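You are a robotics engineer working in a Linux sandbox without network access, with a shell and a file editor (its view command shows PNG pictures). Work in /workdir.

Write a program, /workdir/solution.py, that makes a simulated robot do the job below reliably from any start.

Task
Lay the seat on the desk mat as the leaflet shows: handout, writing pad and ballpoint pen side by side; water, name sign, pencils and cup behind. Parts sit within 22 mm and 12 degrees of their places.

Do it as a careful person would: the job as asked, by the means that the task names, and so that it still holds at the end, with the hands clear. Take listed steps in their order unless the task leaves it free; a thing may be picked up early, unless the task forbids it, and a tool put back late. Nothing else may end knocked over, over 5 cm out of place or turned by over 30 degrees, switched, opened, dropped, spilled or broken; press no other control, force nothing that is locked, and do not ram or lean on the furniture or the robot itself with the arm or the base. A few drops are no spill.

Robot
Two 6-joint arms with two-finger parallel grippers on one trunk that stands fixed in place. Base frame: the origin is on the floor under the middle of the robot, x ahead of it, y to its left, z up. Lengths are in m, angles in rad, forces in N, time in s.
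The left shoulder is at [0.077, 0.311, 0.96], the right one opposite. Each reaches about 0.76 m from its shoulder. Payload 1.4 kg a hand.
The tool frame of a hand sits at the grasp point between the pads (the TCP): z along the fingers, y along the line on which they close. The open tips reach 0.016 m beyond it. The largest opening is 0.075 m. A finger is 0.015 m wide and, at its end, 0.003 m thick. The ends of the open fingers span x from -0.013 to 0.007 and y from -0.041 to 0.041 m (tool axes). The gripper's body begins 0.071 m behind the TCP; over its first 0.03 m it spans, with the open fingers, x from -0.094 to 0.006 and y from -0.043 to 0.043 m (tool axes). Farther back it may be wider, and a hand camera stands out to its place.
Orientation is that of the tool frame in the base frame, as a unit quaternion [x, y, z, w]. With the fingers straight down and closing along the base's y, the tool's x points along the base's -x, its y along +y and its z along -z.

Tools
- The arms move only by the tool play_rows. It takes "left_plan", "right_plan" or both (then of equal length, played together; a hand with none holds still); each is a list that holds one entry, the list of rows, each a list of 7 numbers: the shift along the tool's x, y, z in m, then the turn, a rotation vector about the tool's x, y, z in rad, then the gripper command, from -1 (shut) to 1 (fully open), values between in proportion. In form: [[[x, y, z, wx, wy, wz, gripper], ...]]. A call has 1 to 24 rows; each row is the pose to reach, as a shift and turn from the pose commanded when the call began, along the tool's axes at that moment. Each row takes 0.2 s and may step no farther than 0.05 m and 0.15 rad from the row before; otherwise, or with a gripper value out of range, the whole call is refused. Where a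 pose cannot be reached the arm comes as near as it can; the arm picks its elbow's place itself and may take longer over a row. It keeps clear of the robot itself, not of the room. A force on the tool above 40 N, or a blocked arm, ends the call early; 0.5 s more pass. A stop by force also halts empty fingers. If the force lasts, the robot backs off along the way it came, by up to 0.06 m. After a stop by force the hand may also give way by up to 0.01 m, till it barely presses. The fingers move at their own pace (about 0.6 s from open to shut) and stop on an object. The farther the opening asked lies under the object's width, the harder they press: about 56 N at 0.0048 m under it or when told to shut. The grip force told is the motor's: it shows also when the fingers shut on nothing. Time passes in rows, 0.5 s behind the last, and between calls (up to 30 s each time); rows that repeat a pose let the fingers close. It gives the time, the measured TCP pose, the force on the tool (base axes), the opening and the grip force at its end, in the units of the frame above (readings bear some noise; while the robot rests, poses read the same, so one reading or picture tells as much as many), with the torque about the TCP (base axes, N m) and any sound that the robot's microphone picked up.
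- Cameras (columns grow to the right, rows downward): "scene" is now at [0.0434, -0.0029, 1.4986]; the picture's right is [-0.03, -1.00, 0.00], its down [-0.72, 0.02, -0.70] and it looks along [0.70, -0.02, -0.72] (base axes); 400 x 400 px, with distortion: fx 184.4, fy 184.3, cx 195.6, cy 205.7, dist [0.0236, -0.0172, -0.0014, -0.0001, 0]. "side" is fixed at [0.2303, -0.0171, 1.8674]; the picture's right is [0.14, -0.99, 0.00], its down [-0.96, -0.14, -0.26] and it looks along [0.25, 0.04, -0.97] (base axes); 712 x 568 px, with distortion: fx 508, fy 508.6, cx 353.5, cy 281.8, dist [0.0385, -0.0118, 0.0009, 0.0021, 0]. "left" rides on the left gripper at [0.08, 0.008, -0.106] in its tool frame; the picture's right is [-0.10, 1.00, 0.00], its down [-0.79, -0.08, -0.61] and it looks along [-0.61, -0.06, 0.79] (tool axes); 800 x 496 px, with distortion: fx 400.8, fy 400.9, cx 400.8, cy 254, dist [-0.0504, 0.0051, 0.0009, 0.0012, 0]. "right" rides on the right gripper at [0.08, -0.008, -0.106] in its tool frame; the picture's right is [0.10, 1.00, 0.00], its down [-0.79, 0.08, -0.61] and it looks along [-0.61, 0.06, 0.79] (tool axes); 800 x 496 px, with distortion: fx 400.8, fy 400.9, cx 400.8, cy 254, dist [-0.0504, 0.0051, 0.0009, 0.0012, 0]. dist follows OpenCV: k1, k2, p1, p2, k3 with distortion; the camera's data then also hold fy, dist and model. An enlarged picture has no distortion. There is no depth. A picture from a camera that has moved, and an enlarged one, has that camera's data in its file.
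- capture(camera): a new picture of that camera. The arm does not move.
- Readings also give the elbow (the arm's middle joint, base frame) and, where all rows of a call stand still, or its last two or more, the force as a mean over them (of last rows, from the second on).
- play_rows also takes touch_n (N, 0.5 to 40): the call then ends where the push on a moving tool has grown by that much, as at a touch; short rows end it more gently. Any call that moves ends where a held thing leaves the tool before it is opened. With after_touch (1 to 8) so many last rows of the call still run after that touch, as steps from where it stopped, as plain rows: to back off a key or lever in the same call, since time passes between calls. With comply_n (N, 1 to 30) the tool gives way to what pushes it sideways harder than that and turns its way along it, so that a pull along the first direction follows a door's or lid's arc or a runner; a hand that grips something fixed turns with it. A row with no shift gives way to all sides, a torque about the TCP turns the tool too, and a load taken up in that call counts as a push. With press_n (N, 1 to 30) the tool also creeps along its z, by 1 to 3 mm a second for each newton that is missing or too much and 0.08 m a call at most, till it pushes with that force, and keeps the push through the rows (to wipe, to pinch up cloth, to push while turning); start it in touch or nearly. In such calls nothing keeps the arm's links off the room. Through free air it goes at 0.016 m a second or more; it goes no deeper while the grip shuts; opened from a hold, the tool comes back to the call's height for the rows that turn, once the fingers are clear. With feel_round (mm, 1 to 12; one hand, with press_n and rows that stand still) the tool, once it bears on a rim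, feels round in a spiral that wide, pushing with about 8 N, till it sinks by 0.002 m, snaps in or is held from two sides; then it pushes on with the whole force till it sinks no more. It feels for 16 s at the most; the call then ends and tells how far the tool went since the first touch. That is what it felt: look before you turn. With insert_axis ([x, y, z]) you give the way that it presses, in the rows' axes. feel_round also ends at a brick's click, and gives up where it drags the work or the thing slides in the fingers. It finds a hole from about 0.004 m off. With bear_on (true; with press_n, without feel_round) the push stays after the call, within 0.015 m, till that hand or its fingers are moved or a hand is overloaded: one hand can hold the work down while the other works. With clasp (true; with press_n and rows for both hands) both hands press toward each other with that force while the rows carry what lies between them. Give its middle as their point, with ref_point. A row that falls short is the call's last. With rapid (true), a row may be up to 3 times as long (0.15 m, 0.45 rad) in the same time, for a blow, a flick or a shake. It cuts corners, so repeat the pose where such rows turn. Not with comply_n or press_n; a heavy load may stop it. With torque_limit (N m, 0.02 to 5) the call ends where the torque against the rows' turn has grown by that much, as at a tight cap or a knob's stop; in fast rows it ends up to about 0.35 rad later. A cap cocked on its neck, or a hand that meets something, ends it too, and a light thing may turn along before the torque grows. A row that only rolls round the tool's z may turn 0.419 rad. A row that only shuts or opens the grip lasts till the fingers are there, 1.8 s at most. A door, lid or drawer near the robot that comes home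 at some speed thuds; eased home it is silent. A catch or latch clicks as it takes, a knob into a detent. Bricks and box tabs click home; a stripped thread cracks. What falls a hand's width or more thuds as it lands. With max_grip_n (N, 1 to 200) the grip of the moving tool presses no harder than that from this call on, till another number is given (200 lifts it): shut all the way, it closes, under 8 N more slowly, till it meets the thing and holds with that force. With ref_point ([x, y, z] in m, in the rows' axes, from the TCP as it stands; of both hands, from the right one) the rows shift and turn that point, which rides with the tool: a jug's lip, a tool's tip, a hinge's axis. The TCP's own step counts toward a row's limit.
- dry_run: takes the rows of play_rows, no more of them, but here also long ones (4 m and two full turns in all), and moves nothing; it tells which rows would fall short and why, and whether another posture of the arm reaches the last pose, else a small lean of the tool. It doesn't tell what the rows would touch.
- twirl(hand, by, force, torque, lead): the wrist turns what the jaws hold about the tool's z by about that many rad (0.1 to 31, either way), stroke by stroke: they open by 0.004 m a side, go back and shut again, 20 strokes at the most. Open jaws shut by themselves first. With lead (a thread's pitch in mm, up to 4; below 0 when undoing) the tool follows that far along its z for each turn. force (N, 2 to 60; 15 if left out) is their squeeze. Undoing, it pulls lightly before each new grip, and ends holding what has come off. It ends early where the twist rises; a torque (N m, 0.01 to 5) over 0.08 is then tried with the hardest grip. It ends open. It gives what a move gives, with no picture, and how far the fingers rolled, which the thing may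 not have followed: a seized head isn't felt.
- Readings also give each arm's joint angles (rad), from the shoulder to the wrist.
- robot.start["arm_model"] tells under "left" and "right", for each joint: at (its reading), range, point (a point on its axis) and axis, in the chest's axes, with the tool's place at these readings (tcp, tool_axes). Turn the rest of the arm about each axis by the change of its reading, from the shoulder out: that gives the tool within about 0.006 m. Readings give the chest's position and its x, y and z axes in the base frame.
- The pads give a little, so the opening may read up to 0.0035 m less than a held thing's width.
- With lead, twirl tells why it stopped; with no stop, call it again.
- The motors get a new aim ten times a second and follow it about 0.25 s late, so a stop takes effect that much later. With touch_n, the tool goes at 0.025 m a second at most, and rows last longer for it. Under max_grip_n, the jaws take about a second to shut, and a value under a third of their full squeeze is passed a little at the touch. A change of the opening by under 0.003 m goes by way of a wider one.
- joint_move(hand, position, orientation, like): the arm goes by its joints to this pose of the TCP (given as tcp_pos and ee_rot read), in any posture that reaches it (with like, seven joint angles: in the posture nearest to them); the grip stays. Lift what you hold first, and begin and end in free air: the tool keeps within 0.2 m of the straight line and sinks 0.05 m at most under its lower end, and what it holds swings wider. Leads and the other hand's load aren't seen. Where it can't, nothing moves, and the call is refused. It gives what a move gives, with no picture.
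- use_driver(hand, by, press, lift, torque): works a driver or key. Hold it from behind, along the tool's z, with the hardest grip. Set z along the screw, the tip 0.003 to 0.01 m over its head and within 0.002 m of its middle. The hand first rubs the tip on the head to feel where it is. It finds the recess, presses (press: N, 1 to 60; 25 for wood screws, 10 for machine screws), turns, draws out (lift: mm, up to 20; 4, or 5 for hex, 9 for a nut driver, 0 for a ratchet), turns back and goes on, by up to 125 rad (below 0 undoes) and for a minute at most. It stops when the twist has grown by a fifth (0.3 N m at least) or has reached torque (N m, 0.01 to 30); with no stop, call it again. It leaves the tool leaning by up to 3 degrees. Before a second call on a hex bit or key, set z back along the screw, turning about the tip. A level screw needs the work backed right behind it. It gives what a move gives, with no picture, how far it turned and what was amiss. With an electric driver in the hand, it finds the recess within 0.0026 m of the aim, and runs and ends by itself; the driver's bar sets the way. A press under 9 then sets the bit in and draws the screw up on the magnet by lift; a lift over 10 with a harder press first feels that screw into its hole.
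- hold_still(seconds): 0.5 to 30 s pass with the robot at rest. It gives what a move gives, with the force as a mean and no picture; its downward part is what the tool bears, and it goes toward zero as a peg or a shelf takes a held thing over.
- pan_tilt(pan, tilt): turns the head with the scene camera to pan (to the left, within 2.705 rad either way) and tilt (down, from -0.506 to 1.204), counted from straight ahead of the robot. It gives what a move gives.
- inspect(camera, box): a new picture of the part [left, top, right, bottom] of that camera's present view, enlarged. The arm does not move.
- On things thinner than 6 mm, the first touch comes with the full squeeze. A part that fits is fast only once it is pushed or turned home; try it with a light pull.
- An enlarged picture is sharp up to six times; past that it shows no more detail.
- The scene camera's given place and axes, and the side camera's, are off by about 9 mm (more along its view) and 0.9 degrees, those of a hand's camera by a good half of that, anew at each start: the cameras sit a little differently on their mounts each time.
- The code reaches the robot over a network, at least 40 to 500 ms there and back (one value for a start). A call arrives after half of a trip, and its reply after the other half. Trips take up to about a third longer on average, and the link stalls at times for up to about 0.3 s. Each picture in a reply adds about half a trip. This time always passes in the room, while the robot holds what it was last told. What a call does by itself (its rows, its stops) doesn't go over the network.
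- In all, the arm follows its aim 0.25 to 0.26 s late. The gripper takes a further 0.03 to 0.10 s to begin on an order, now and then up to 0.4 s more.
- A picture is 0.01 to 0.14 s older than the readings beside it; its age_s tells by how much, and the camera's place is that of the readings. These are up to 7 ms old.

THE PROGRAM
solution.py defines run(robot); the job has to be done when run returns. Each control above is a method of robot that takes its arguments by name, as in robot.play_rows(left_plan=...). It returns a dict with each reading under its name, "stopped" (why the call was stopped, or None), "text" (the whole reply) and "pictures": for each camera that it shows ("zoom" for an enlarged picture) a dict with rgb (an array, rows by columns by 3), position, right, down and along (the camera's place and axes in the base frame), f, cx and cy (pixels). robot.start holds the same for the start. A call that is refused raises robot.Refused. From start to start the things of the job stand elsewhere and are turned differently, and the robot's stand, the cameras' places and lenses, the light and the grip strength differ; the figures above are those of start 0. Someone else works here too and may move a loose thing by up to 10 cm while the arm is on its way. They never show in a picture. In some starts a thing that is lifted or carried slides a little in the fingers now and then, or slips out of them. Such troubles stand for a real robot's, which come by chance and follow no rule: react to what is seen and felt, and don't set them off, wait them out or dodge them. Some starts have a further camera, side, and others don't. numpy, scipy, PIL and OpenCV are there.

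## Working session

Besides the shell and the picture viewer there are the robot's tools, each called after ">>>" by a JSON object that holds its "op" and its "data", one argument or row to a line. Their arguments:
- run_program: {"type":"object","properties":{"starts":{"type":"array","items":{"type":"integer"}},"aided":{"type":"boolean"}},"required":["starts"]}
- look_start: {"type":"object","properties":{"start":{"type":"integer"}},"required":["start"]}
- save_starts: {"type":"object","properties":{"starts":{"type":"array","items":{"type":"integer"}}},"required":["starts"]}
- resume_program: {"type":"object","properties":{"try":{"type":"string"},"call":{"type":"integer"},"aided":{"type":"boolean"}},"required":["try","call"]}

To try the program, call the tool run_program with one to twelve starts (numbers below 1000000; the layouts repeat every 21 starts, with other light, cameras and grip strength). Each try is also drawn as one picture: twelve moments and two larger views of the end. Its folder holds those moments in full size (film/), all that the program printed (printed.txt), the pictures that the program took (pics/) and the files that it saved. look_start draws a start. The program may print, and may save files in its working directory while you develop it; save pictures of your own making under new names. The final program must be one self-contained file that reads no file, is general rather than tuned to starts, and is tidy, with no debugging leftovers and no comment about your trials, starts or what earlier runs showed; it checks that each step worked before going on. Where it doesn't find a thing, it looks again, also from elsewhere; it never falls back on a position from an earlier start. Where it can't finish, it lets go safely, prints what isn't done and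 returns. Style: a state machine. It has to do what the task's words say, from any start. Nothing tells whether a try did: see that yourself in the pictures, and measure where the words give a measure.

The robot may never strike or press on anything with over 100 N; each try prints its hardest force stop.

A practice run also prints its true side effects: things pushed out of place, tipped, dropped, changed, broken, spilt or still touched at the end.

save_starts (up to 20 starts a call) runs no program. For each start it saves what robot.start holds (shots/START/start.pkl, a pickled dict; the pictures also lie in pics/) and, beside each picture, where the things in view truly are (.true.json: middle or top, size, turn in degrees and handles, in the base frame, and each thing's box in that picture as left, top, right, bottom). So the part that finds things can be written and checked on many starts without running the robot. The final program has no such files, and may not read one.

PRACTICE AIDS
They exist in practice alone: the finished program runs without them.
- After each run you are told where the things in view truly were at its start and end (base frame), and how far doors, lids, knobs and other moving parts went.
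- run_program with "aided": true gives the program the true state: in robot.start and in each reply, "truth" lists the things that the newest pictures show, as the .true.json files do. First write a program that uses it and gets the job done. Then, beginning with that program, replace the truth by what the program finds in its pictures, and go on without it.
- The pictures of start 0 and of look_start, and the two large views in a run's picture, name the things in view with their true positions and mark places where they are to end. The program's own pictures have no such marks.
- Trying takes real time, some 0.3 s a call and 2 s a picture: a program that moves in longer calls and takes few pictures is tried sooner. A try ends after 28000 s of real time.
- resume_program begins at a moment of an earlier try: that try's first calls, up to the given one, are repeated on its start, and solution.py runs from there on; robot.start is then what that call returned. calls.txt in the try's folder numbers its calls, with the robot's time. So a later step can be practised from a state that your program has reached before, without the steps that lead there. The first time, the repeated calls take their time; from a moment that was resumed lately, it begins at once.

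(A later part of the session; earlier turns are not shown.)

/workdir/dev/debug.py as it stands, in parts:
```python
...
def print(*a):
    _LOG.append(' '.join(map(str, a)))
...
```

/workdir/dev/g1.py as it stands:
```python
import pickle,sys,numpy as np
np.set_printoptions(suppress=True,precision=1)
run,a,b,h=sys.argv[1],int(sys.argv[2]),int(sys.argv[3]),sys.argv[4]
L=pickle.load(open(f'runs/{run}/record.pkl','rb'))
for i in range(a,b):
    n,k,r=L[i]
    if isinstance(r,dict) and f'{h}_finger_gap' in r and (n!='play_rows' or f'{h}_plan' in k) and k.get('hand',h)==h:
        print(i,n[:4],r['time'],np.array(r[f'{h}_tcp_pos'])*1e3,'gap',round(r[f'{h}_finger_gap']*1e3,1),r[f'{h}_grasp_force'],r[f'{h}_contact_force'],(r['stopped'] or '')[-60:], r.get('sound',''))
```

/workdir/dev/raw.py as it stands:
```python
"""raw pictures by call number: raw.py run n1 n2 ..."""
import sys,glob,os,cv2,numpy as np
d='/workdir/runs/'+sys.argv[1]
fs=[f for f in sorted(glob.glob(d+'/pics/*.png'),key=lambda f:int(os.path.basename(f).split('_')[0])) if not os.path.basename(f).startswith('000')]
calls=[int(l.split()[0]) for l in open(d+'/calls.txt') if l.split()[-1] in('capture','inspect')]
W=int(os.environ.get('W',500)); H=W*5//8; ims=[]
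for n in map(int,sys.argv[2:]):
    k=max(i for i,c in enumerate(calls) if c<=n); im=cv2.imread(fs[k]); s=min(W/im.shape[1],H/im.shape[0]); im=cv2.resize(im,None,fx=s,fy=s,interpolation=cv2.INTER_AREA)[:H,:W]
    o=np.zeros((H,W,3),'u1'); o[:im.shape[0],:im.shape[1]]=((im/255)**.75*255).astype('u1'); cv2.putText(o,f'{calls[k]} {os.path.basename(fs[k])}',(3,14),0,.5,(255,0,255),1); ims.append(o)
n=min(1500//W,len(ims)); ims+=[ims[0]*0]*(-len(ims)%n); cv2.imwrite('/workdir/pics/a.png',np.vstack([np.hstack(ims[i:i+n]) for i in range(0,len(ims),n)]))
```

View /workdir/pics/a.png

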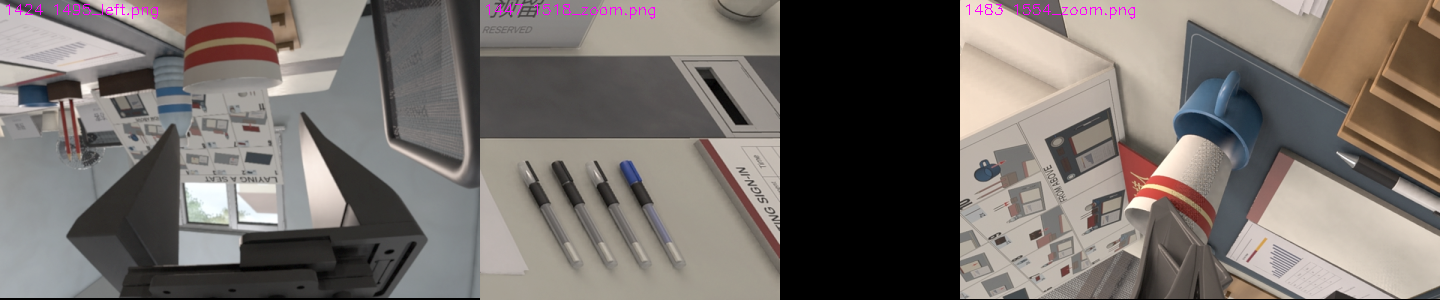

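```bash
cd /workdir && sed -n 1456,1486p runs/021_start158/calls.txt | awk '{printf "%s:%s ",$1,substr($4,1,4)}'; echo; python dev/g1.py 021_start158 1456 1477 left; W=500 python dev/raw.py 021_start158 1451 1465 1476; cat src/50_eyes.py
```

```text
1456:hold 1457:hold 1458:play 1459:join 1460:join 1461:insp 1462:insp 1463:insp 1464:insp 1465:insp 1466:insp 1467:insp 1468:insp 1469:insp 1470:insp 1471:insp 1472:insp 1473:play 1474:play 1475:hold 1476:capt 1477:insp 1478:play 1479:hold 1480:insp 1481:play 1482:hold 1483:insp 1484:play 1485:play 1486:play 
1456 hold 2421.7 [477.7 363.3 837. ] gap 57.7 3.6 [0.3, -0.5, 0.7]  
1457 hold 2423.0 [477.7 363.3 837. ] gap 57.7 3.1 [0.5, -0.8, 0.0]  
1458 play 2425.2 [477.4 363.2 887. ] gap 57.7 3.3 [0.0, 0.0, -2.2]  
1459 join 2426.2 [477.4 363.2 887.3] gap 57.7 3.1 [-0.5, 0.5, -2.1]  
1473 play 2439.6 [616.6 -77.4 894.3] gap 57.7 3.6 [-9.8, 8.4, -0.6]  
1474 play 2441.0 [615.9 -76.9 885.6] gap 57.7 3.3 [-2.5, 1.8, -0.6]  
1475 hold 2442.3 [615.9 -76.9 885.7] gap 57.7 3.6 [-1.4, 0.8, 0.3]  
# ---------------------------------------------------------------- the cameras

WORK_AREA = np.array([(-0.205, -0.68, 0.0), (0.25, 0.422, 0.14)])
TILE = 66


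def fingertip_shape():
    shape = Shape(fingers(WIDEST, *FINGER_SECTIONS[:2]), spacing=0.8 * MM, creases=False)
    outer = shape.edge[:, 2] > (FINGER_SECTIONS[1][0] + 0.5) * MM
    for name in ("edge", "tangent", "face_a", "face_b", "sharp", "edge_colour"):
        setattr(shape, name, getattr(shape, name)[outer])
    return shape


def whitener(information, shift, angle):
    """The matrix that turns a fit's pose error into standard deviations, which are at least those given."""
    spread = np.linalg.inv(information + np.eye(6)) + np.diag(np.repeat([shift, angle], 3) ** 2)
    return np.linalg.cholesky(np.linalg.inv(spread)).T


class Eyes:
    """Takes pictures and gives them as views of the world."""

    def __init__(self, robot, arms):
        self.robot, self.arms = robot, arms
        self.stand = self.overview = self.table_colour = None
        self.calibrations = {}

    def capture(self, camera):
        return self.robot.capture(camera=camera)["pictures"][camera]

    def enlarge(self, camera, corner, size):
        frame = [int(value) for value in (*corner, *(corner + size))]
        return self.robot.inspect(camera=camera, box=frame)["pictures"]["zoom"]

    def find_mat(self, pan, tilt):
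        """Turn the head, and fix the world frame and the scene camera on the mat."""
        self.robot.pan_tilt(pan=pan, tilt=tilt)
        self.robot.hold_still(seconds=0.5)
        picture = self.capture("scene")
        view = View(picture, stated_camera(picture))
        mat = pose((0.5, 0, 0.75))
        for step, counts in ((0.02, (10, 15, 2, 2)), (0.005, (5, 5, 4, 3))):
            shifts = grid(*[np.arange(-count, count + 1) for count in counts]) * step * [1, 1, 2, 5]
            mat = likeliest_mat(view, mat @ pose(shifts[:, :3]) @ turn("z", shifts[:, 3]), 0.8 * step)
        camera = inv(mat) @ view.camera
        self.table_colour = table_colour(picture, camera)
        self.overview = View(picture, camera, self.table_colour)
        close = self.scene_view(mat_border(30 * MM))
        locate_camera(close, [], 3 * DEG)
        fit = locate_camera(close, [], 0)
        self.overview.camera = close.camera
        mat = view.camera @ inv(close.camera)
        self.stand = inv(pose(mat[:3, 3]) @ turn("z", yaw_of(mat)))
        for arm in self.arms:
            arm.foot = self.stand @ arm.foot_on_robot
            self.calibrations[arm] = Calibration(arm)
        return fit.edges > 0.6 and fit.seen > 0.7

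    def scene_view(self, points=None):
        """An enlarged view from the head that holds the points, or the whole work area."""
        if points is None:
            points = grid(*[np.linspace(low, high, count) for low, high, count in zip(*WORK_AREA, (9, 20, 2))])
        pixels = np.clip(self.overview.project(points), 0, self.overview.size - 1)
        low, high = pixels.min(0), pixels.max(0)
        origin = (low + high - ((high - low) // TILE + 1) * TILE) / 2
        corners = np.clip(origin + np.unique((pixels - origin) // TILE, axis=0) * TILE, 0, self.overview.size - TILE - 2)
        picture = stitch([self.enlarge("scene", corner, TILE + 2) for corner in corners])
        return View(picture, self.overview.camera, self.table_colour, [s for arm in self.arms for s in arm.solids()])

    def hand_view(self, arm, about=None):
        """The view of a hand's camera, enlarged twice about a point if one is given."""
        arm.rest()
        blockers = arm.solids()[:6] + [s for other in self.arms if other is not arm for s in other.solids()]
        if about is None:
            picture = self.capture(arm.name)
        else:
            lens = View(self.robot.start["pictures"][arm.name], arm.tool @ arm.mount)
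            picture = self.enlarge(arm.name, np.clip(lens.project(about) - lens.size / 4, 0, lens.size / 2), lens.size / 2)
        return View(picture, arm.tool @ arm.mount, arm.table_colour, blockers)


class Calibration:
    """How an arm and its camera truly stand, from pictures of its fingertips and of the mat."""

    SPREAD = np.repeat([0.015, 0.006, 0.035, 0.035, 0.02, 0.02, 0.01, 0.01], 3)

    def __init__(self, arm):
        self.arm, self.foot, self.mount = arm, arm.foot, arm.mount
        self.mount_weight, self.sightings, self.knows_fingertips = np.eye(6) / 0.006, [], False

    def sight_fingertips(self, picture):
        """Fix the camera on the hand from a picture of the open fingers, and tell whether that is done."""
        if not self.knows_fingertips:
            view = View(picture, self.mount, self.arm.table_colour)
            fit = fit_shape(fingertip_shape(), np.eye(4), [view], [], view.camera, [0.018] * 3 + [0] * 3, [0.006] * 6)
            if fit.edges > 0.8:
                self.mount, self.knows_fingertips = inv(fit.pose) @ view.camera, True
                self.mount_weight = whitener(fit.information + np.eye(6) / 0.008 ** 2, 1e-4, 1e-4)
                self.update()
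        return self.knows_fingertips

    def sight_mat(self, picture, others):
        arm, known = self.arm, len(self.sightings)
        view = View(picture, arm.tool @ arm.mount, arm.table_colour, arm.solids()[:6])
        locate_camera(view, others, (9 if known < 3 else 4) * DEG)
        fit = locate_camera(view, others, 0)
        if fit.edges > 0.85 and fit.seen > 0.3:
            arm.table_colour = (known * arm.table_colour + table_colour(picture, view.camera)) / (known + 1)
            self.sightings.append((arm.q, view.camera, whitener(fit.information, 0.5 * MM, 0.001)))
            self.update()

    def misses(self, scaled):
        arm = self.arm
        foot, arm.offset, arm.sag, mount = (scaled * self.SPREAD).reshape(4, 6)
        arm.foot, arm.mount = self.foot @ from_twist(foot), self.mount @ from_twist(mount)
        return np.array([self.mount_weight @ mount] + [weight @ to_twist(inv(camera) @ arm.tool_at(q) @ arm.mount)
                                                       for q, camera, weight in self.sightings])

    def update(self):
        """Fit the arm's model to the sightings, and tell how many of them agree with it."""
        scaled = np.zeros(len(self.SPREAD))
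        for loss in ("soft_l1", "cauchy"):
            scaled = least_squares(lambda x: np.r_[x, self.misses(x).ravel()], scaled, loss=loss, f_scale=2.5,
                                   max_nfev=12).x
        return np.sum(norm(self.misses(scaled)[1:]) < 7)

    def is_sound(self):
        return self.knows_fingertips and self.update() >= 6
```

View /workdir/pics/a.png

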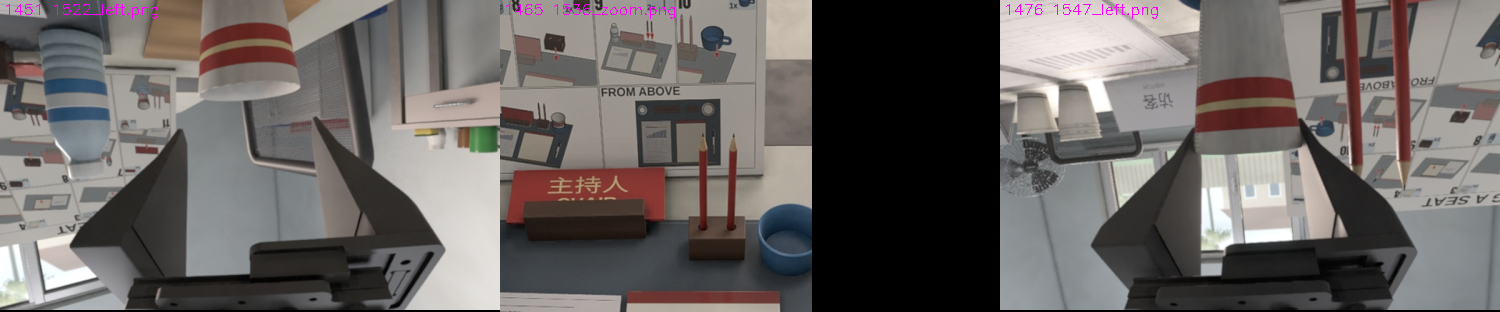

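```bash
cd /workdir && grep -A3 "pick cup [lr]" runs/020_start145/log.txt | head -4; python dev/g1.py 020_start145 214 222 left; cat > solution.py <<'E'
def run(robot):
    def to(*mm, **k):
        r = robot.play_rows(left_plan=[[[0] * 6 + [2 * m / 75 - 1] for m in mm]], **k)
        print(mm, round(r['left_finger_gap'] * 1e3, 1), r['left_grasp_force'], (r['stopped'] or '')[:60], end='; ')
    for m in (69, 66, 63, 60, 57, 57): to(m, max_grip_n=200)
    to(75); to(70, 66.5, 63, 59.5, 56, 56); to(56); to(75); to(68, 64, 60, 56, 56); to(53, 53); to(75)
E
```

```text
#216 t323 pick cup left h0t20>h-30t20 ASIDE [-91. 326.   5.]>[ -0. 120.   7.]
  #219 <genexpr> CUP 77/80/93 2 -1 0 0 0 0
  #219 <genexpr> CUP 88/80/100 3 2 -5 -1 0 0
#225 t343 carry gap 59.7
216 play 332.6 [352.7 299.8 882.1] gap 75.0 0.1 [4.0, -0.2, 0.4]  
217 hold 333.8 [352.6 299.7 882. ] gap 75.0 0.0 [2.8, -1.0, 0.6]  
219 play 336.3 [359.6 301.8 851. ] gap 75.0 0.0 [-0.9, 0.3, 1.2]  
220 play 338.0 [363.7 301.5 832.9] gap 75.0 0.0 [0.3, 0.1, 2.5]  
221 play 339.5 [363.8 301.2 832.7] gap 63.1 2.7 [0.4, 0.4, 0.1]  
```

>>> {"op": "resume_program", "data": {
  "try": "020_start145",
  "call": 220
}}

```text
start 145: the program ran to its end; ended at 356 s after 13 calls; force stops 0; side effects: seat cup broken; picture: runs/022_start145/film.png
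truly, at the start (base frame, m): handout booklet middle [0.398, -0.285, 0.832], turned 96.0 degrees; blank writing pad middle [0.398, -0.33, 0.832], turned 99.0 degrees; ballpoint pen middle [0.522, 0.351, 0.77], turned 98.0 degrees; sign foot middle [0.371, 0.086, 0.764], turned -19.0 degrees; name plate middle [0.398, -0.375, 0.798], turned 0.0 degrees; sealed water bottle middle [0.47, -0.517, 0.817], turned -163.0 degrees; pencil block middle [0.613, -0.214, 0.77], turned 156.0 degrees; pencil middle [0.306, -0.435, 0.831], turned -90.0 degrees; pencil middle [0.342, -0.435, 0.831], turned -90.0 degrees; cup holder middle [0.514, 0.18, 0.771], turned 97.0 degrees; guest cup middle [0.364, 0.301, 0.793], turned -17.0 degrees; desk mat middle [0.455, -0.025, 0.751], turned -90.0 degrees; paper sorter middle [0.398, -0.365, 0.771], turned -90.0 degrees; serving board middle [0.449, 0.299, 0.758], turned -82.0 degrees
truly, at the end (base frame, m): handout booklet middle [0.417, 0.088, 0.755], turned -90.0 degrees; blank writing pad middle [0.417, -0.086, 0.756], turned -90.0 degrees; ballpoint pen middle [0.522, 0.351, 0.77], turned 98.0 degrees; sign foot middle [0.475, 0.27, 0.766], turned 15.0 degrees; name plate middle [0.398, -0.375, 0.798], turned 0.0 degrees; sealed water bottle middle [0.47, -0.517, 0.817], turned -163.0 degrees; pencil block middle [0.613, -0.214, 0.77], turned 156.0 degrees; pencil middle [0.306, -0.435, 0.831], turned -90.0 degrees; pencil middle [0.342, -0.435, 0.831], turned -90.0 degrees; cup holder middle [0.399, -0.597, 0.768], turned 2.0 degrees; guest cup middle [0.364, 0.302, 0.793], turned -19.0 degrees; serving board middle [0.449, 0.299, 0.758], turned -82.0 degrees; desk mat middle [0.455, -0.025, 0.751], turned -90.0 degrees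; paper sorter middle [0.398, -0.365, 0.771], turned -90.0 degrees
truly, parts that move: head chair seat turns from 0 (shut) to 90 (open) degrees: 0 at the start, 0 to 0 on the way, 0 at the end
(69,) 69.1 0.1 ; (66,) 65.9 1.1 stopped in row 1 (left hand): the held thing left the tool; ; (63,) 62.6 1.9 stopped in row 1 (left hand): the held thing left the tool; ; (60,) 60.3 2.9 ; (57,) 57.5 5.9 ; (57,) 57.9 5.5 ; (75,) 75.0 0.0 ; (70, 66.5, 63, 59.5, 56, 56) 56.1 2.9 stopped in row 6 (left hand): the held thing left the tool; ; (56,) 56.2 2.4 ; (75,) 74.9 0.0 ; (68, 64, 60, 56, 56) 56.5 2.1 stopped in row 5 (left hand): the held thing left the tool; ; (53, 53) 55.6 13.7 stopped in row 2 (left hand): the held thing left the tool; ; (75,) 74.6 0.0 ;
```

```bash
cd /workdir && ls src dev && wc -l src/*.py
```

```text
dev:
build.sh
c1.py
c2.py
cal.pkl
cat.py
cfg.py
ch.py
dbg.py
debug.py
e1.py
e2.py
ed.py
f1.py
f2.py
g1.py
g2.py
g3.py
g4.py
g5.py
g6.py
g7.py
g8.py
h1.py
h3.py
k0.py
lg.sh
lib.py
m1.py
p1.py
p2.py
p3.py
p4.py
pall.sh
pr.pkl
pstat.py
q1.py
q2.py
q3.py
q4.py
r1.py
r2.py
r3.py
raw.py
rp.py
rpa.sh
s1.py
s2.py
s3.py
sb.sh
sg1010.pkl
sg112.pkl
sg4.pkl
slip.py
t1.py
t2.py
t3.py
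t4.py
t5.py
t6.py
t7.py
t8.py
tl.py
v1.py
v2.py
v3.py
v4.py
w1.py
x1.py
x2.py

src:
10_base.py
20_shapes.py
30_vision.py
40_arm.py
50_eyes.py
60_things.py
70_planner.py
80_job.py
   158 src/10_base.py
   103 src/20_shapes.py
   344 src/30_vision.py
   216 src/40_arm.py
   129 src/50_eyes.py
   295 src/60_things.py
   591 src/70_planner.py
   412 src/80_job.py
  2248 total
```

```bash
cd /workdir && cat src/10_base.py src/40_arm.py
```

```text
"""Lay a conference seat on the desk mat, in the order of the leaflet.

The world frame is the mat's: origin on the table under its middle, x away from
the robot, y to the left, z up. Lengths are in metres unless they are scaled by MM.
"""
import copy
import itertools
from contextlib import contextmanager
from dataclasses import dataclass, replace
from enum import Enum, auto

import cv2
import numpy as np
from scipy.ndimage import maximum_filter1d, uniform_filter1d
from scipy.optimize import least_squares
from scipy.sparse.csgraph import dijkstra
from scipy.spatial import ConvexHull
from scipy.spatial.transform import Rotation

MM = 0.001
DEG = np.pi / 180
UP = np.array([0.0, 0.0, 1.0])


# ---------------------------------------------------------------- rigid geometry

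def pose(position=(0, 0, 0), rotation=np.eye(3)):
    position, rotation = np.asarray(position, float), np.asarray(rotation, float)
    T = np.zeros(np.broadcast_shapes(position.shape[:-1], rotation.shape[:-2]) + (4, 4))
    T[..., :3, :3], T[..., :3, 3], T[..., 3, 3] = rotation, position, 1
    return T


def turn(axis, angle):
    """Rotation(s) about the axis 'x', 'y' or 'z', as poses."""
    k = "xyz".index(axis)
    i, j = (k + 1) % 3, (k + 2) % 3
    T = np.zeros(np.shape(angle) + (4, 4))
    T[..., k, k] = T[..., 3, 3] = 1
    T[..., i, i] = T[..., j, j] = np.cos(angle)
    T[..., j, i] = np.sin(angle)
    T[..., i, j] = -T[..., j, i]
    return T


def inv(T):
    R = np.swapaxes(T[..., :3, :3], -1, -2)
    return pose(-(R @ T[..., :3, 3:])[..., 0], R)


def from_twist(twist):
    twist = np.array(twist, float)
    return pose(twist[..., :3], Rotation.from_rotvec(twist[..., 3:]).as_matrix())


def to_twist(T):
    return np.concatenate([T[..., :3, 3], Rotation.from_matrix(T[..., :3, :3]).as_rotvec()], -1)


def rigid(T):
    """The pose without the rounding errors that products of poses gather."""
    return from_twist(to_twist(T))


def carry(T, points):
    """Points (n, 3) or one point, moved by the pose(s) T."""
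    points = np.asarray(points, float)
    if points.ndim == 1:
        return T[..., :3, :3] @ points + T[..., :3, 3]
    return points @ np.swapaxes(T[..., :3, :3], -1, -2) + T[..., None, :3, 3]


def norm(v):
    return np.sqrt(np.sum(np.square(v), axis=-1))


def unit(v):
    return v / np.maximum(norm(v), 1e-12)[..., None]


def raised(T, height):
    return pose(np.multiply.outer(height, UP)) @ T


def yaw_of(T, axis=0):
    return np.arctan2(T[..., 1, axis], T[..., 0, axis])


def apart(A, B):
    """Distance and angle between poses."""
    twist = to_twist(inv(A) @ B)
    return norm(twist[..., :3]), norm(twist[..., 3:])


def between(A, B, fractions):
    return A @ from_twist(np.multiply.outer(fractions, to_twist(inv(A) @ B)))


def grid(*axes):
    return np.stack(np.meshgrid(*axes, indexing="ij"), -1).reshape(-1, len(axes))


class Solid:
    """A convex body, given by its corners."""

    def __init__(self, corners, colour=None, planes=None):
        self.corners, self.colour = np.asarray(corners, float), colour
        if planes is None:
            planes = np.unique(ConvexHull(self.corners).equations.round(6), axis=0)
        self.planes = planes
        self.low, self.high = self.corners.min(0), self.corners.max(0)

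    def at(self, T, grown=0.0):
        return Solid(carry(T, self.corners), self.colour, self.planes @ inv(T) - [0, 0, 0, grown])

    def distance(self, points):
        return (points @ self.planes[:, :3].T + self.planes[:, 3]).max(-1)

    def hides(self, points, eye):
        """Whether the body lies between each point and the eye."""
        here = points @ self.planes[:, :3].T + self.planes[:, 3] + 0.15 * MM
        there = self.planes[:, :3] @ eye + self.planes[:, 3]
        with np.errstate(divide="ignore", invalid="ignore"):
            cross = here / (here - there)
        enter = np.where(here > there, cross, 0).max(1, initial=0)
        leave = np.where(here < there, cross, 1).min(1, initial=1)
        return enter < leave


def box(x, y, z, colour=None):
    return Solid(grid(x, y, z) * MM, colour)


def ring(radius, z, sides=32):
    angles = np.arange(sides) * 2 * np.pi / sides
    radius = radius * 2 / (1 + np.cos(np.pi / sides))
    return np.stack([radius * np.cos(angles), radius * np.sin(angles), np.full(sides, z)], 1) * MM


def turned(profile, colour=None, sides=32):
    """The convex body of revolution about z through the (radius, z) pairs."""
    return Solid(np.vstack([ring(r, z, sides) for r, z in profile]), colour)


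def clearance(centres, radii, solids, limit=0.03):
    """Least distance, up to the limit, from each set of balls (..., n, 3) to the solids."""
    flat = centres.reshape(-1, 3)
    radii = np.broadcast_to(radii, centres.shape[:-1]).ravel()
    gap = np.full(len(flat), limit)
    low, high = flat.T - radii - limit, flat.T + radii + limit
    for solid in solids:
        near = np.flatnonzero((low[2] < solid.high[2]) & (low[1] < solid.high[1]) & (high[1] > solid.low[1]))
        near = near[(low[0, near] < solid.high[0]) & (high[0, near] > solid.low[0])]
        if len(near):
            gap[near] = np.minimum(gap[near], solid.distance(flat[near]) - radii[near])
    return gap.reshape(centres.shape[:-1]).min(-1)


# ---------------------------------------------------------------- the arms

class Setback(Exception):
    """A step did not work; the job goes on with a fresh look."""


SHOULDER, UPPER_ARM, FOREARM, WRIST, HAND, ELBOW_BEND = 0.02, 0.264, 0.2522, 0.0739, (0.044, 0, 0.1664), 0.2401
FULL_STRETCH = 0.9965 * (UPPER_ARM + FOREARM)
JOINT_LOW = np.array([-2.0, -1.2, ELBOW_BEND + 0.27, -1.536, 0.035, -2.059])
JOINT_HIGH = np.array([1.7, 2.059, 2.85, 1.536, 3.107, 2.059])
JOINT_LEVERS = np.array([0.5, 0.45, 0.4, 0.3, 0.3, 0.3])
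REST = np.array([-1.25, -0.1, 1.75, 1.2, np.pi / 2, 0])
WORK_POSTURE = np.array([0, 0.7, 1.4, 0.5, np.pi / 2, 0])
WIDEST = 75 * MM
BEARING = 3.5 * MM      # a lag that only contact explains
ROW_SHIFT, ROW_TURN, ROWS_PER_CALL = 0.045, 0.135, 24


def link_poses(side, q):
    """Shoulder, elbow, wrist and tool in the frame of the arm's foot."""
    q = np.moveaxis(q, -1, 0)
    shoulder = turn("z", -side * q[0]) @ pose((SHOULDER, 0, 0)) @ turn("y", q[1])
    elbow = shoulder @ pose(UPPER_ARM * UP) @ turn("y", q[2] - ELBOW_BEND)
    wrist = elbow @ pose(FOREARM * UP) @ turn("y", q[3] + ELBOW_BEND)
    tool = wrist @ pose(WRIST * UP) @ turn("x", side * (np.pi / 2 - q[4])) @ turn("z", -side * q[5]) @ pose(HAND)
    return shoulder, elbow, wrist, tool


def joint_angles(side, tool):
    """The inverse of link_poses, elbow up. A pose out of reach is fallen short of, level, with the elbow below its range."""
    centre = carry(tool, -np.array(HAND))
    heading = np.arctan2(centre[..., 1], centre[..., 0])
    R = turn("z", -heading) @ tool
    pitch = np.arctan2(R[..., 0, 2], R[..., 2, 2]) % (2 * np.pi)
    out = norm(centre[..., :2]) - SHOULDER - WRIST * np.sin(pitch)
    up = centre[..., 2] - WRIST * np.cos(pitch)
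    out = np.minimum(out, np.sqrt(np.maximum(FULL_STRETCH ** 2 - up ** 2, 0)))
    elbow = np.arccos(np.clip((out ** 2 + up ** 2 - UPPER_ARM ** 2 - FOREARM ** 2) / (2 * UPPER_ARM * FOREARM), -1, 1))
    lean = np.arctan2(out, up) - np.arctan2(FOREARM * np.sin(elbow), UPPER_ARM + FOREARM * np.cos(elbow))
    return np.stack([-side * heading, lean, elbow + ELBOW_BEND, pitch - lean - elbow - ELBOW_BEND,
                     np.pi / 2 + side * np.arcsin(np.clip(R[..., 1, 2], -1, 1)),
                     -side * np.arctan2(R[..., 1, 0], R[..., 1, 1])], -1)


def weight_levers(side, q):
    """How far the hand sinks for each joint's turn, which is what makes that joint sag."""
    height = carry(link_poses(side, q[..., None, :] + 1e-4 * np.eye(7, 6))[3], (-0.044, 0, -0.1))[..., 2]
    return (height[..., 6:] - height[..., :6]) / 1e-4


def joint_room(q):
    return np.minimum(q - JOINT_LOW, JOINT_HIGH - q).min(-1)


def fingers(gap, *sections):
    """Both fingers between sections (z, x of the slanted edge, thickness at the straight edge)."""
    corners = np.array([corner for z, x, thick in sections
                        for corner in ((6.5, 0, z), (6.5, thick, z), (x, 0, z), (x, 2.7, z))]) * MM
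    return [Solid((corners + [0, gap / 2, 0]) * [1, side, 1], "black") for side in (-1, 1)]


FINGER_SECTIONS = [(16, -4.8, 2.7), (-8, -24.4, 7), (-38, -65, 22), (-54, -94, 24)]
FINGERTIPS = np.array([(6.5, 0, 16), (-4.8, 0, 16)]) * MM
HAND_BODY = [box((-94, 6), (-43, 43), (-75, -54)), box((-74, -14), (-30, 30), (-195, -75)),
             box((-14, 70), (-12, 12), (-114, -98)), box((65, 95), (-20, 20), (-122, -92))]
FINGER_BALLS = np.array([(4.5, 1.4, 14, 2.3), (-3, 1.4, 14, 2.3), (3, 2, 6, 3.5), (-9, 2, 6, 3.5), (2, 3, -5, 5),
                         (-17, 2, -5, 5), (0, 5, -18, 8), (-31, 3, -19, 7), (-3, 9, -33, 12), (-25, 6, -33, 10),
                         (-50, 4, -35, 9), (-5, 11, -48, 14), (-35, 8, -48, 12), (-78, 0, -49, 10)]) * MM
PALM_BALLS = np.array([(x, y, -66, 15) for x in (-82, -57, -31, -6) for y in (-31, 0, 31)]
                      + [(-44, 0, z, 33) for z in (-100, -133, -166)]
                      + [(x, 0, -106, 12) for x in (5, 30, 55)] + [(80, y, -107, 19) for y in (-8, 8)]) * MM
WRIST_BALLS = np.array([(0, -18, 0, 42), (0, 18, 0, 42), (-15, 0, 40, 42), (-52, 0, 74, 36), (10, 0, 74, 36)]) * MM
LINK_BALLS = np.array([(0, 0, z, 48) for z in (60, 125, 190, 255)]) * MM


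def hand_balls(gap):
    """Rows of x, y, z and radius that fill the hand, in the tool frame."""
    return np.vstack([(FINGER_BALLS + [0, gap / 2, 0, 0]) * [1, side, 1, 1] for side in (-1, 1)] + [PALM_BALLS])


def hand_solids(gap):
    return [solid for k in range(3) for solid in fingers(gap, *FINGER_SECTIONS[k:k + 2])] + HAND_BODY


class Arm:
    """One arm. Joint angles are those it reads (q) or was last sent to (aim); poses are true ones in the world."""

    def __init__(self, robot, name):
        self.robot, self.name = robot, name
        self.side = 1 if name == "left" else -1
        self.foot_on_robot = self.foot = pose((0.06, 0.3 * self.side, 0.96))
        self.offset, self.sag = np.zeros(6), np.zeros(6)
        self.opening = WIDEST
        self.read(robot.start)
        self.aim = self.q
        self.mount = inv(self.tool) @ stated_camera(robot.start["pictures"][name])
        self.table_colour = TABLE_GREY

    def read(self, reply):
        self.q = np.delete(reply[f"{self.name}_joint angles"], 2)
        self.gap = reply[f"{self.name}_finger_gap"]
        self.squeeze = reply[f"{self.name}_grasp_force"]

    def misreading(self, q):
        return self.offset + self.sag * weight_levers(self.side, q)

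    def tool_at(self, q):
        return self.foot @ link_poses(self.side, q + self.misreading(q))[3]

    @property
    def tool(self):
        return self.tool_at(self.q)

    @property
    def lag(self):
        """How far the tool stays above its aim. The arm is soft, so this tells when it bears on something."""
        return self.tool[2, 3] - self.tool_at(self.aim)[2, 3]

    @property
    def is_holding(self):
        return self.gap > 0.9 * MM and self.squeeze > 1.1

    def solve_roughly(self, tools):
        return joint_angles(self.side, inv(self.foot) @ tools) - self.misreading(WORK_POSTURE)

    def solve(self, tools):
        return joint_angles(self.side, inv(self.foot) @ tools) - self.misreading(self.solve_roughly(tools))

    def balls(self, q, in_hand):
        """Centres and radii of balls that fill the arm at these joint angles, with those given in the tool frame."""
        groups = (LINK_BALLS[1:], LINK_BALLS[:-1], WRIST_BALLS, in_hand)
        frames = link_poses(self.side, q + self.misreading(WORK_POSTURE))
        centres = [carry(self.foot @ frame, group[:, :3]) for frame, group in zip(frames, groups)]
        return np.concatenate(centres, -2), np.concatenate([group[:, 3] for group in groups])

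    def solids(self):
        """The hand, then the wrist and the two links, as they stand."""
        shoulder, elbow, wrist, tool = (self.foot @ T for T in link_poses(self.side, self.q + self.misreading(self.q)))
        link = box((-40, 40), (-40, 40), (-35, 290))
        return ([solid.at(tool, MM) for solid in hand_solids(self.gap)]
                + [box((-80, 35), (-45, 45), (-35, 105)).at(wrist), link.at(elbow), link.at(shoulder)])

    def call(self, control, **arguments):
        try:
            reply = getattr(self.robot, control)(**arguments)
        except self.robot.Refused as refusal:
            raise Setback(f"a move of the {self.name} arm was refused: {refusal}") from refusal
        self.read(reply)
        if reply["stopped"]:
            self.aim = self.q
            raise Setback(f"the {self.name} arm was stopped: {reply['stopped']}")

    def rest(self):
        self.call("hold_still", seconds=0.5)

    def anchor(self):
        """Give the robot the aim outright, since rows only tell it how the aim changes."""
        tool = self.foot_on_robot @ link_poses(self.side, self.aim)[3]
        self.call("joint_move", hand=self.name, position=tool[:3, 3].tolist(), like=np.insert(self.aim, 2, 0).tolist(),
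                  orientation=Rotation.from_matrix(tool[:3, :3]).as_quat().tolist())

    def play(self, path, openings=None, **options):
        """Run through joint angles, one row each."""
        tools = link_poses(self.side, np.vstack([self.aim, path]))[3]
        jaws = np.clip(2 * (self.opening if openings is None else openings) / WIDEST - 1, -1, 1)
        rows = np.insert(to_twist(inv(tools[0]) @ tools[1:]), 6, jaws, axis=1)
        self.call("play_rows", **{f"{self.name}_plan": [rows.tolist()]}, **options)
        self.aim = path[-1]

    def follow(self, waypoints, pace=1.0):
        """Move through joint angles at this share of the top speed, easing in and out of each call."""
        corners = np.vstack([self.aim, waypoints])
        fine = np.vstack([np.linspace(a, b, 40, endpoint=False) for a, b in zip(corners, corners[1:])] + [corners[-1]])
        tools = link_poses(self.side, fine)[3]
        shift, angle = apart(tools[:-1], tools[1:])
        rows = np.max([shift / ROW_SHIFT, angle / ROW_TURN, np.abs(np.diff(fine, axis=0)).max(1) / 0.2], 0) / pace
        calls = int(rows.sum() / (ROWS_PER_CALL - 2)) + 1
        count = int(rows.sum() / calls) + 3
        speed = np.tile(np.minimum(1, np.minimum(np.arange(count) + 1, count - np.arange(count)) / 3), calls)
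        marks = np.cumsum(speed) / speed.sum() * rows.sum()
        for path in np.split(np.stack([np.interp(marks, np.r_[0, np.cumsum(rows)], joint) for joint in fine.T], 1), calls):
            self.play(path)

    def move(self, *tools, pace=0.4, slack=12 * MM):
        """Move the tool in straight lines through the poses, which it may fall short of by the slack."""
        corners = [self.tool_at(self.aim), *tools]
        way = np.vstack([between(a, b, np.arange(1, 7) / 6) for a, b in zip(corners, corners[1:])])
        path = np.clip(self.solve(way), JOINT_LOW - [0, 0, 0.11, 0, 0, 0], JOINT_HIGH)
        if np.abs(np.diff(np.vstack([self.aim, path]), axis=0)).max() > 0.7 or apart(self.tool_at(path), way)[0].max() > slack:
            raise Setback(f"the {self.name} arm cannot go straight there")
        self.follow(path, pace)

    def reaches(self, *tools):
        """Move gently through the poses, and tell whether the tool got to the last without meeting anything."""
        self.move(*tools, pace=0.17)
        return apart(self.tool, self.tool_at(self.aim))[0] < 1.7 * BEARING

    def feel_floor(self, tool):
        """Let the tool down till it bears on something, and return how high over this pose that is."""
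        for height in np.arange(5, -11, -3) * MM:
            self.move(raised(tool, height), pace=0.15)
            if self.lag > BEARING:
                break
        return height + self.lag

    def open(self, opening, rows=3):
        self.opening = min(opening, WIDEST)
        self.play([self.aim] * rows, np.linspace(self.gap, self.opening, rows + 1)[1:])

    def shut(self, force, opening=0.0):
        self.opening = opening
        for _ in range(6):
            before = self.gap
            self.play([self.aim] * 2, max_grip_n=force)
            if abs(self.gap - before) < MM and self.squeeze > 1.1:
                break
```

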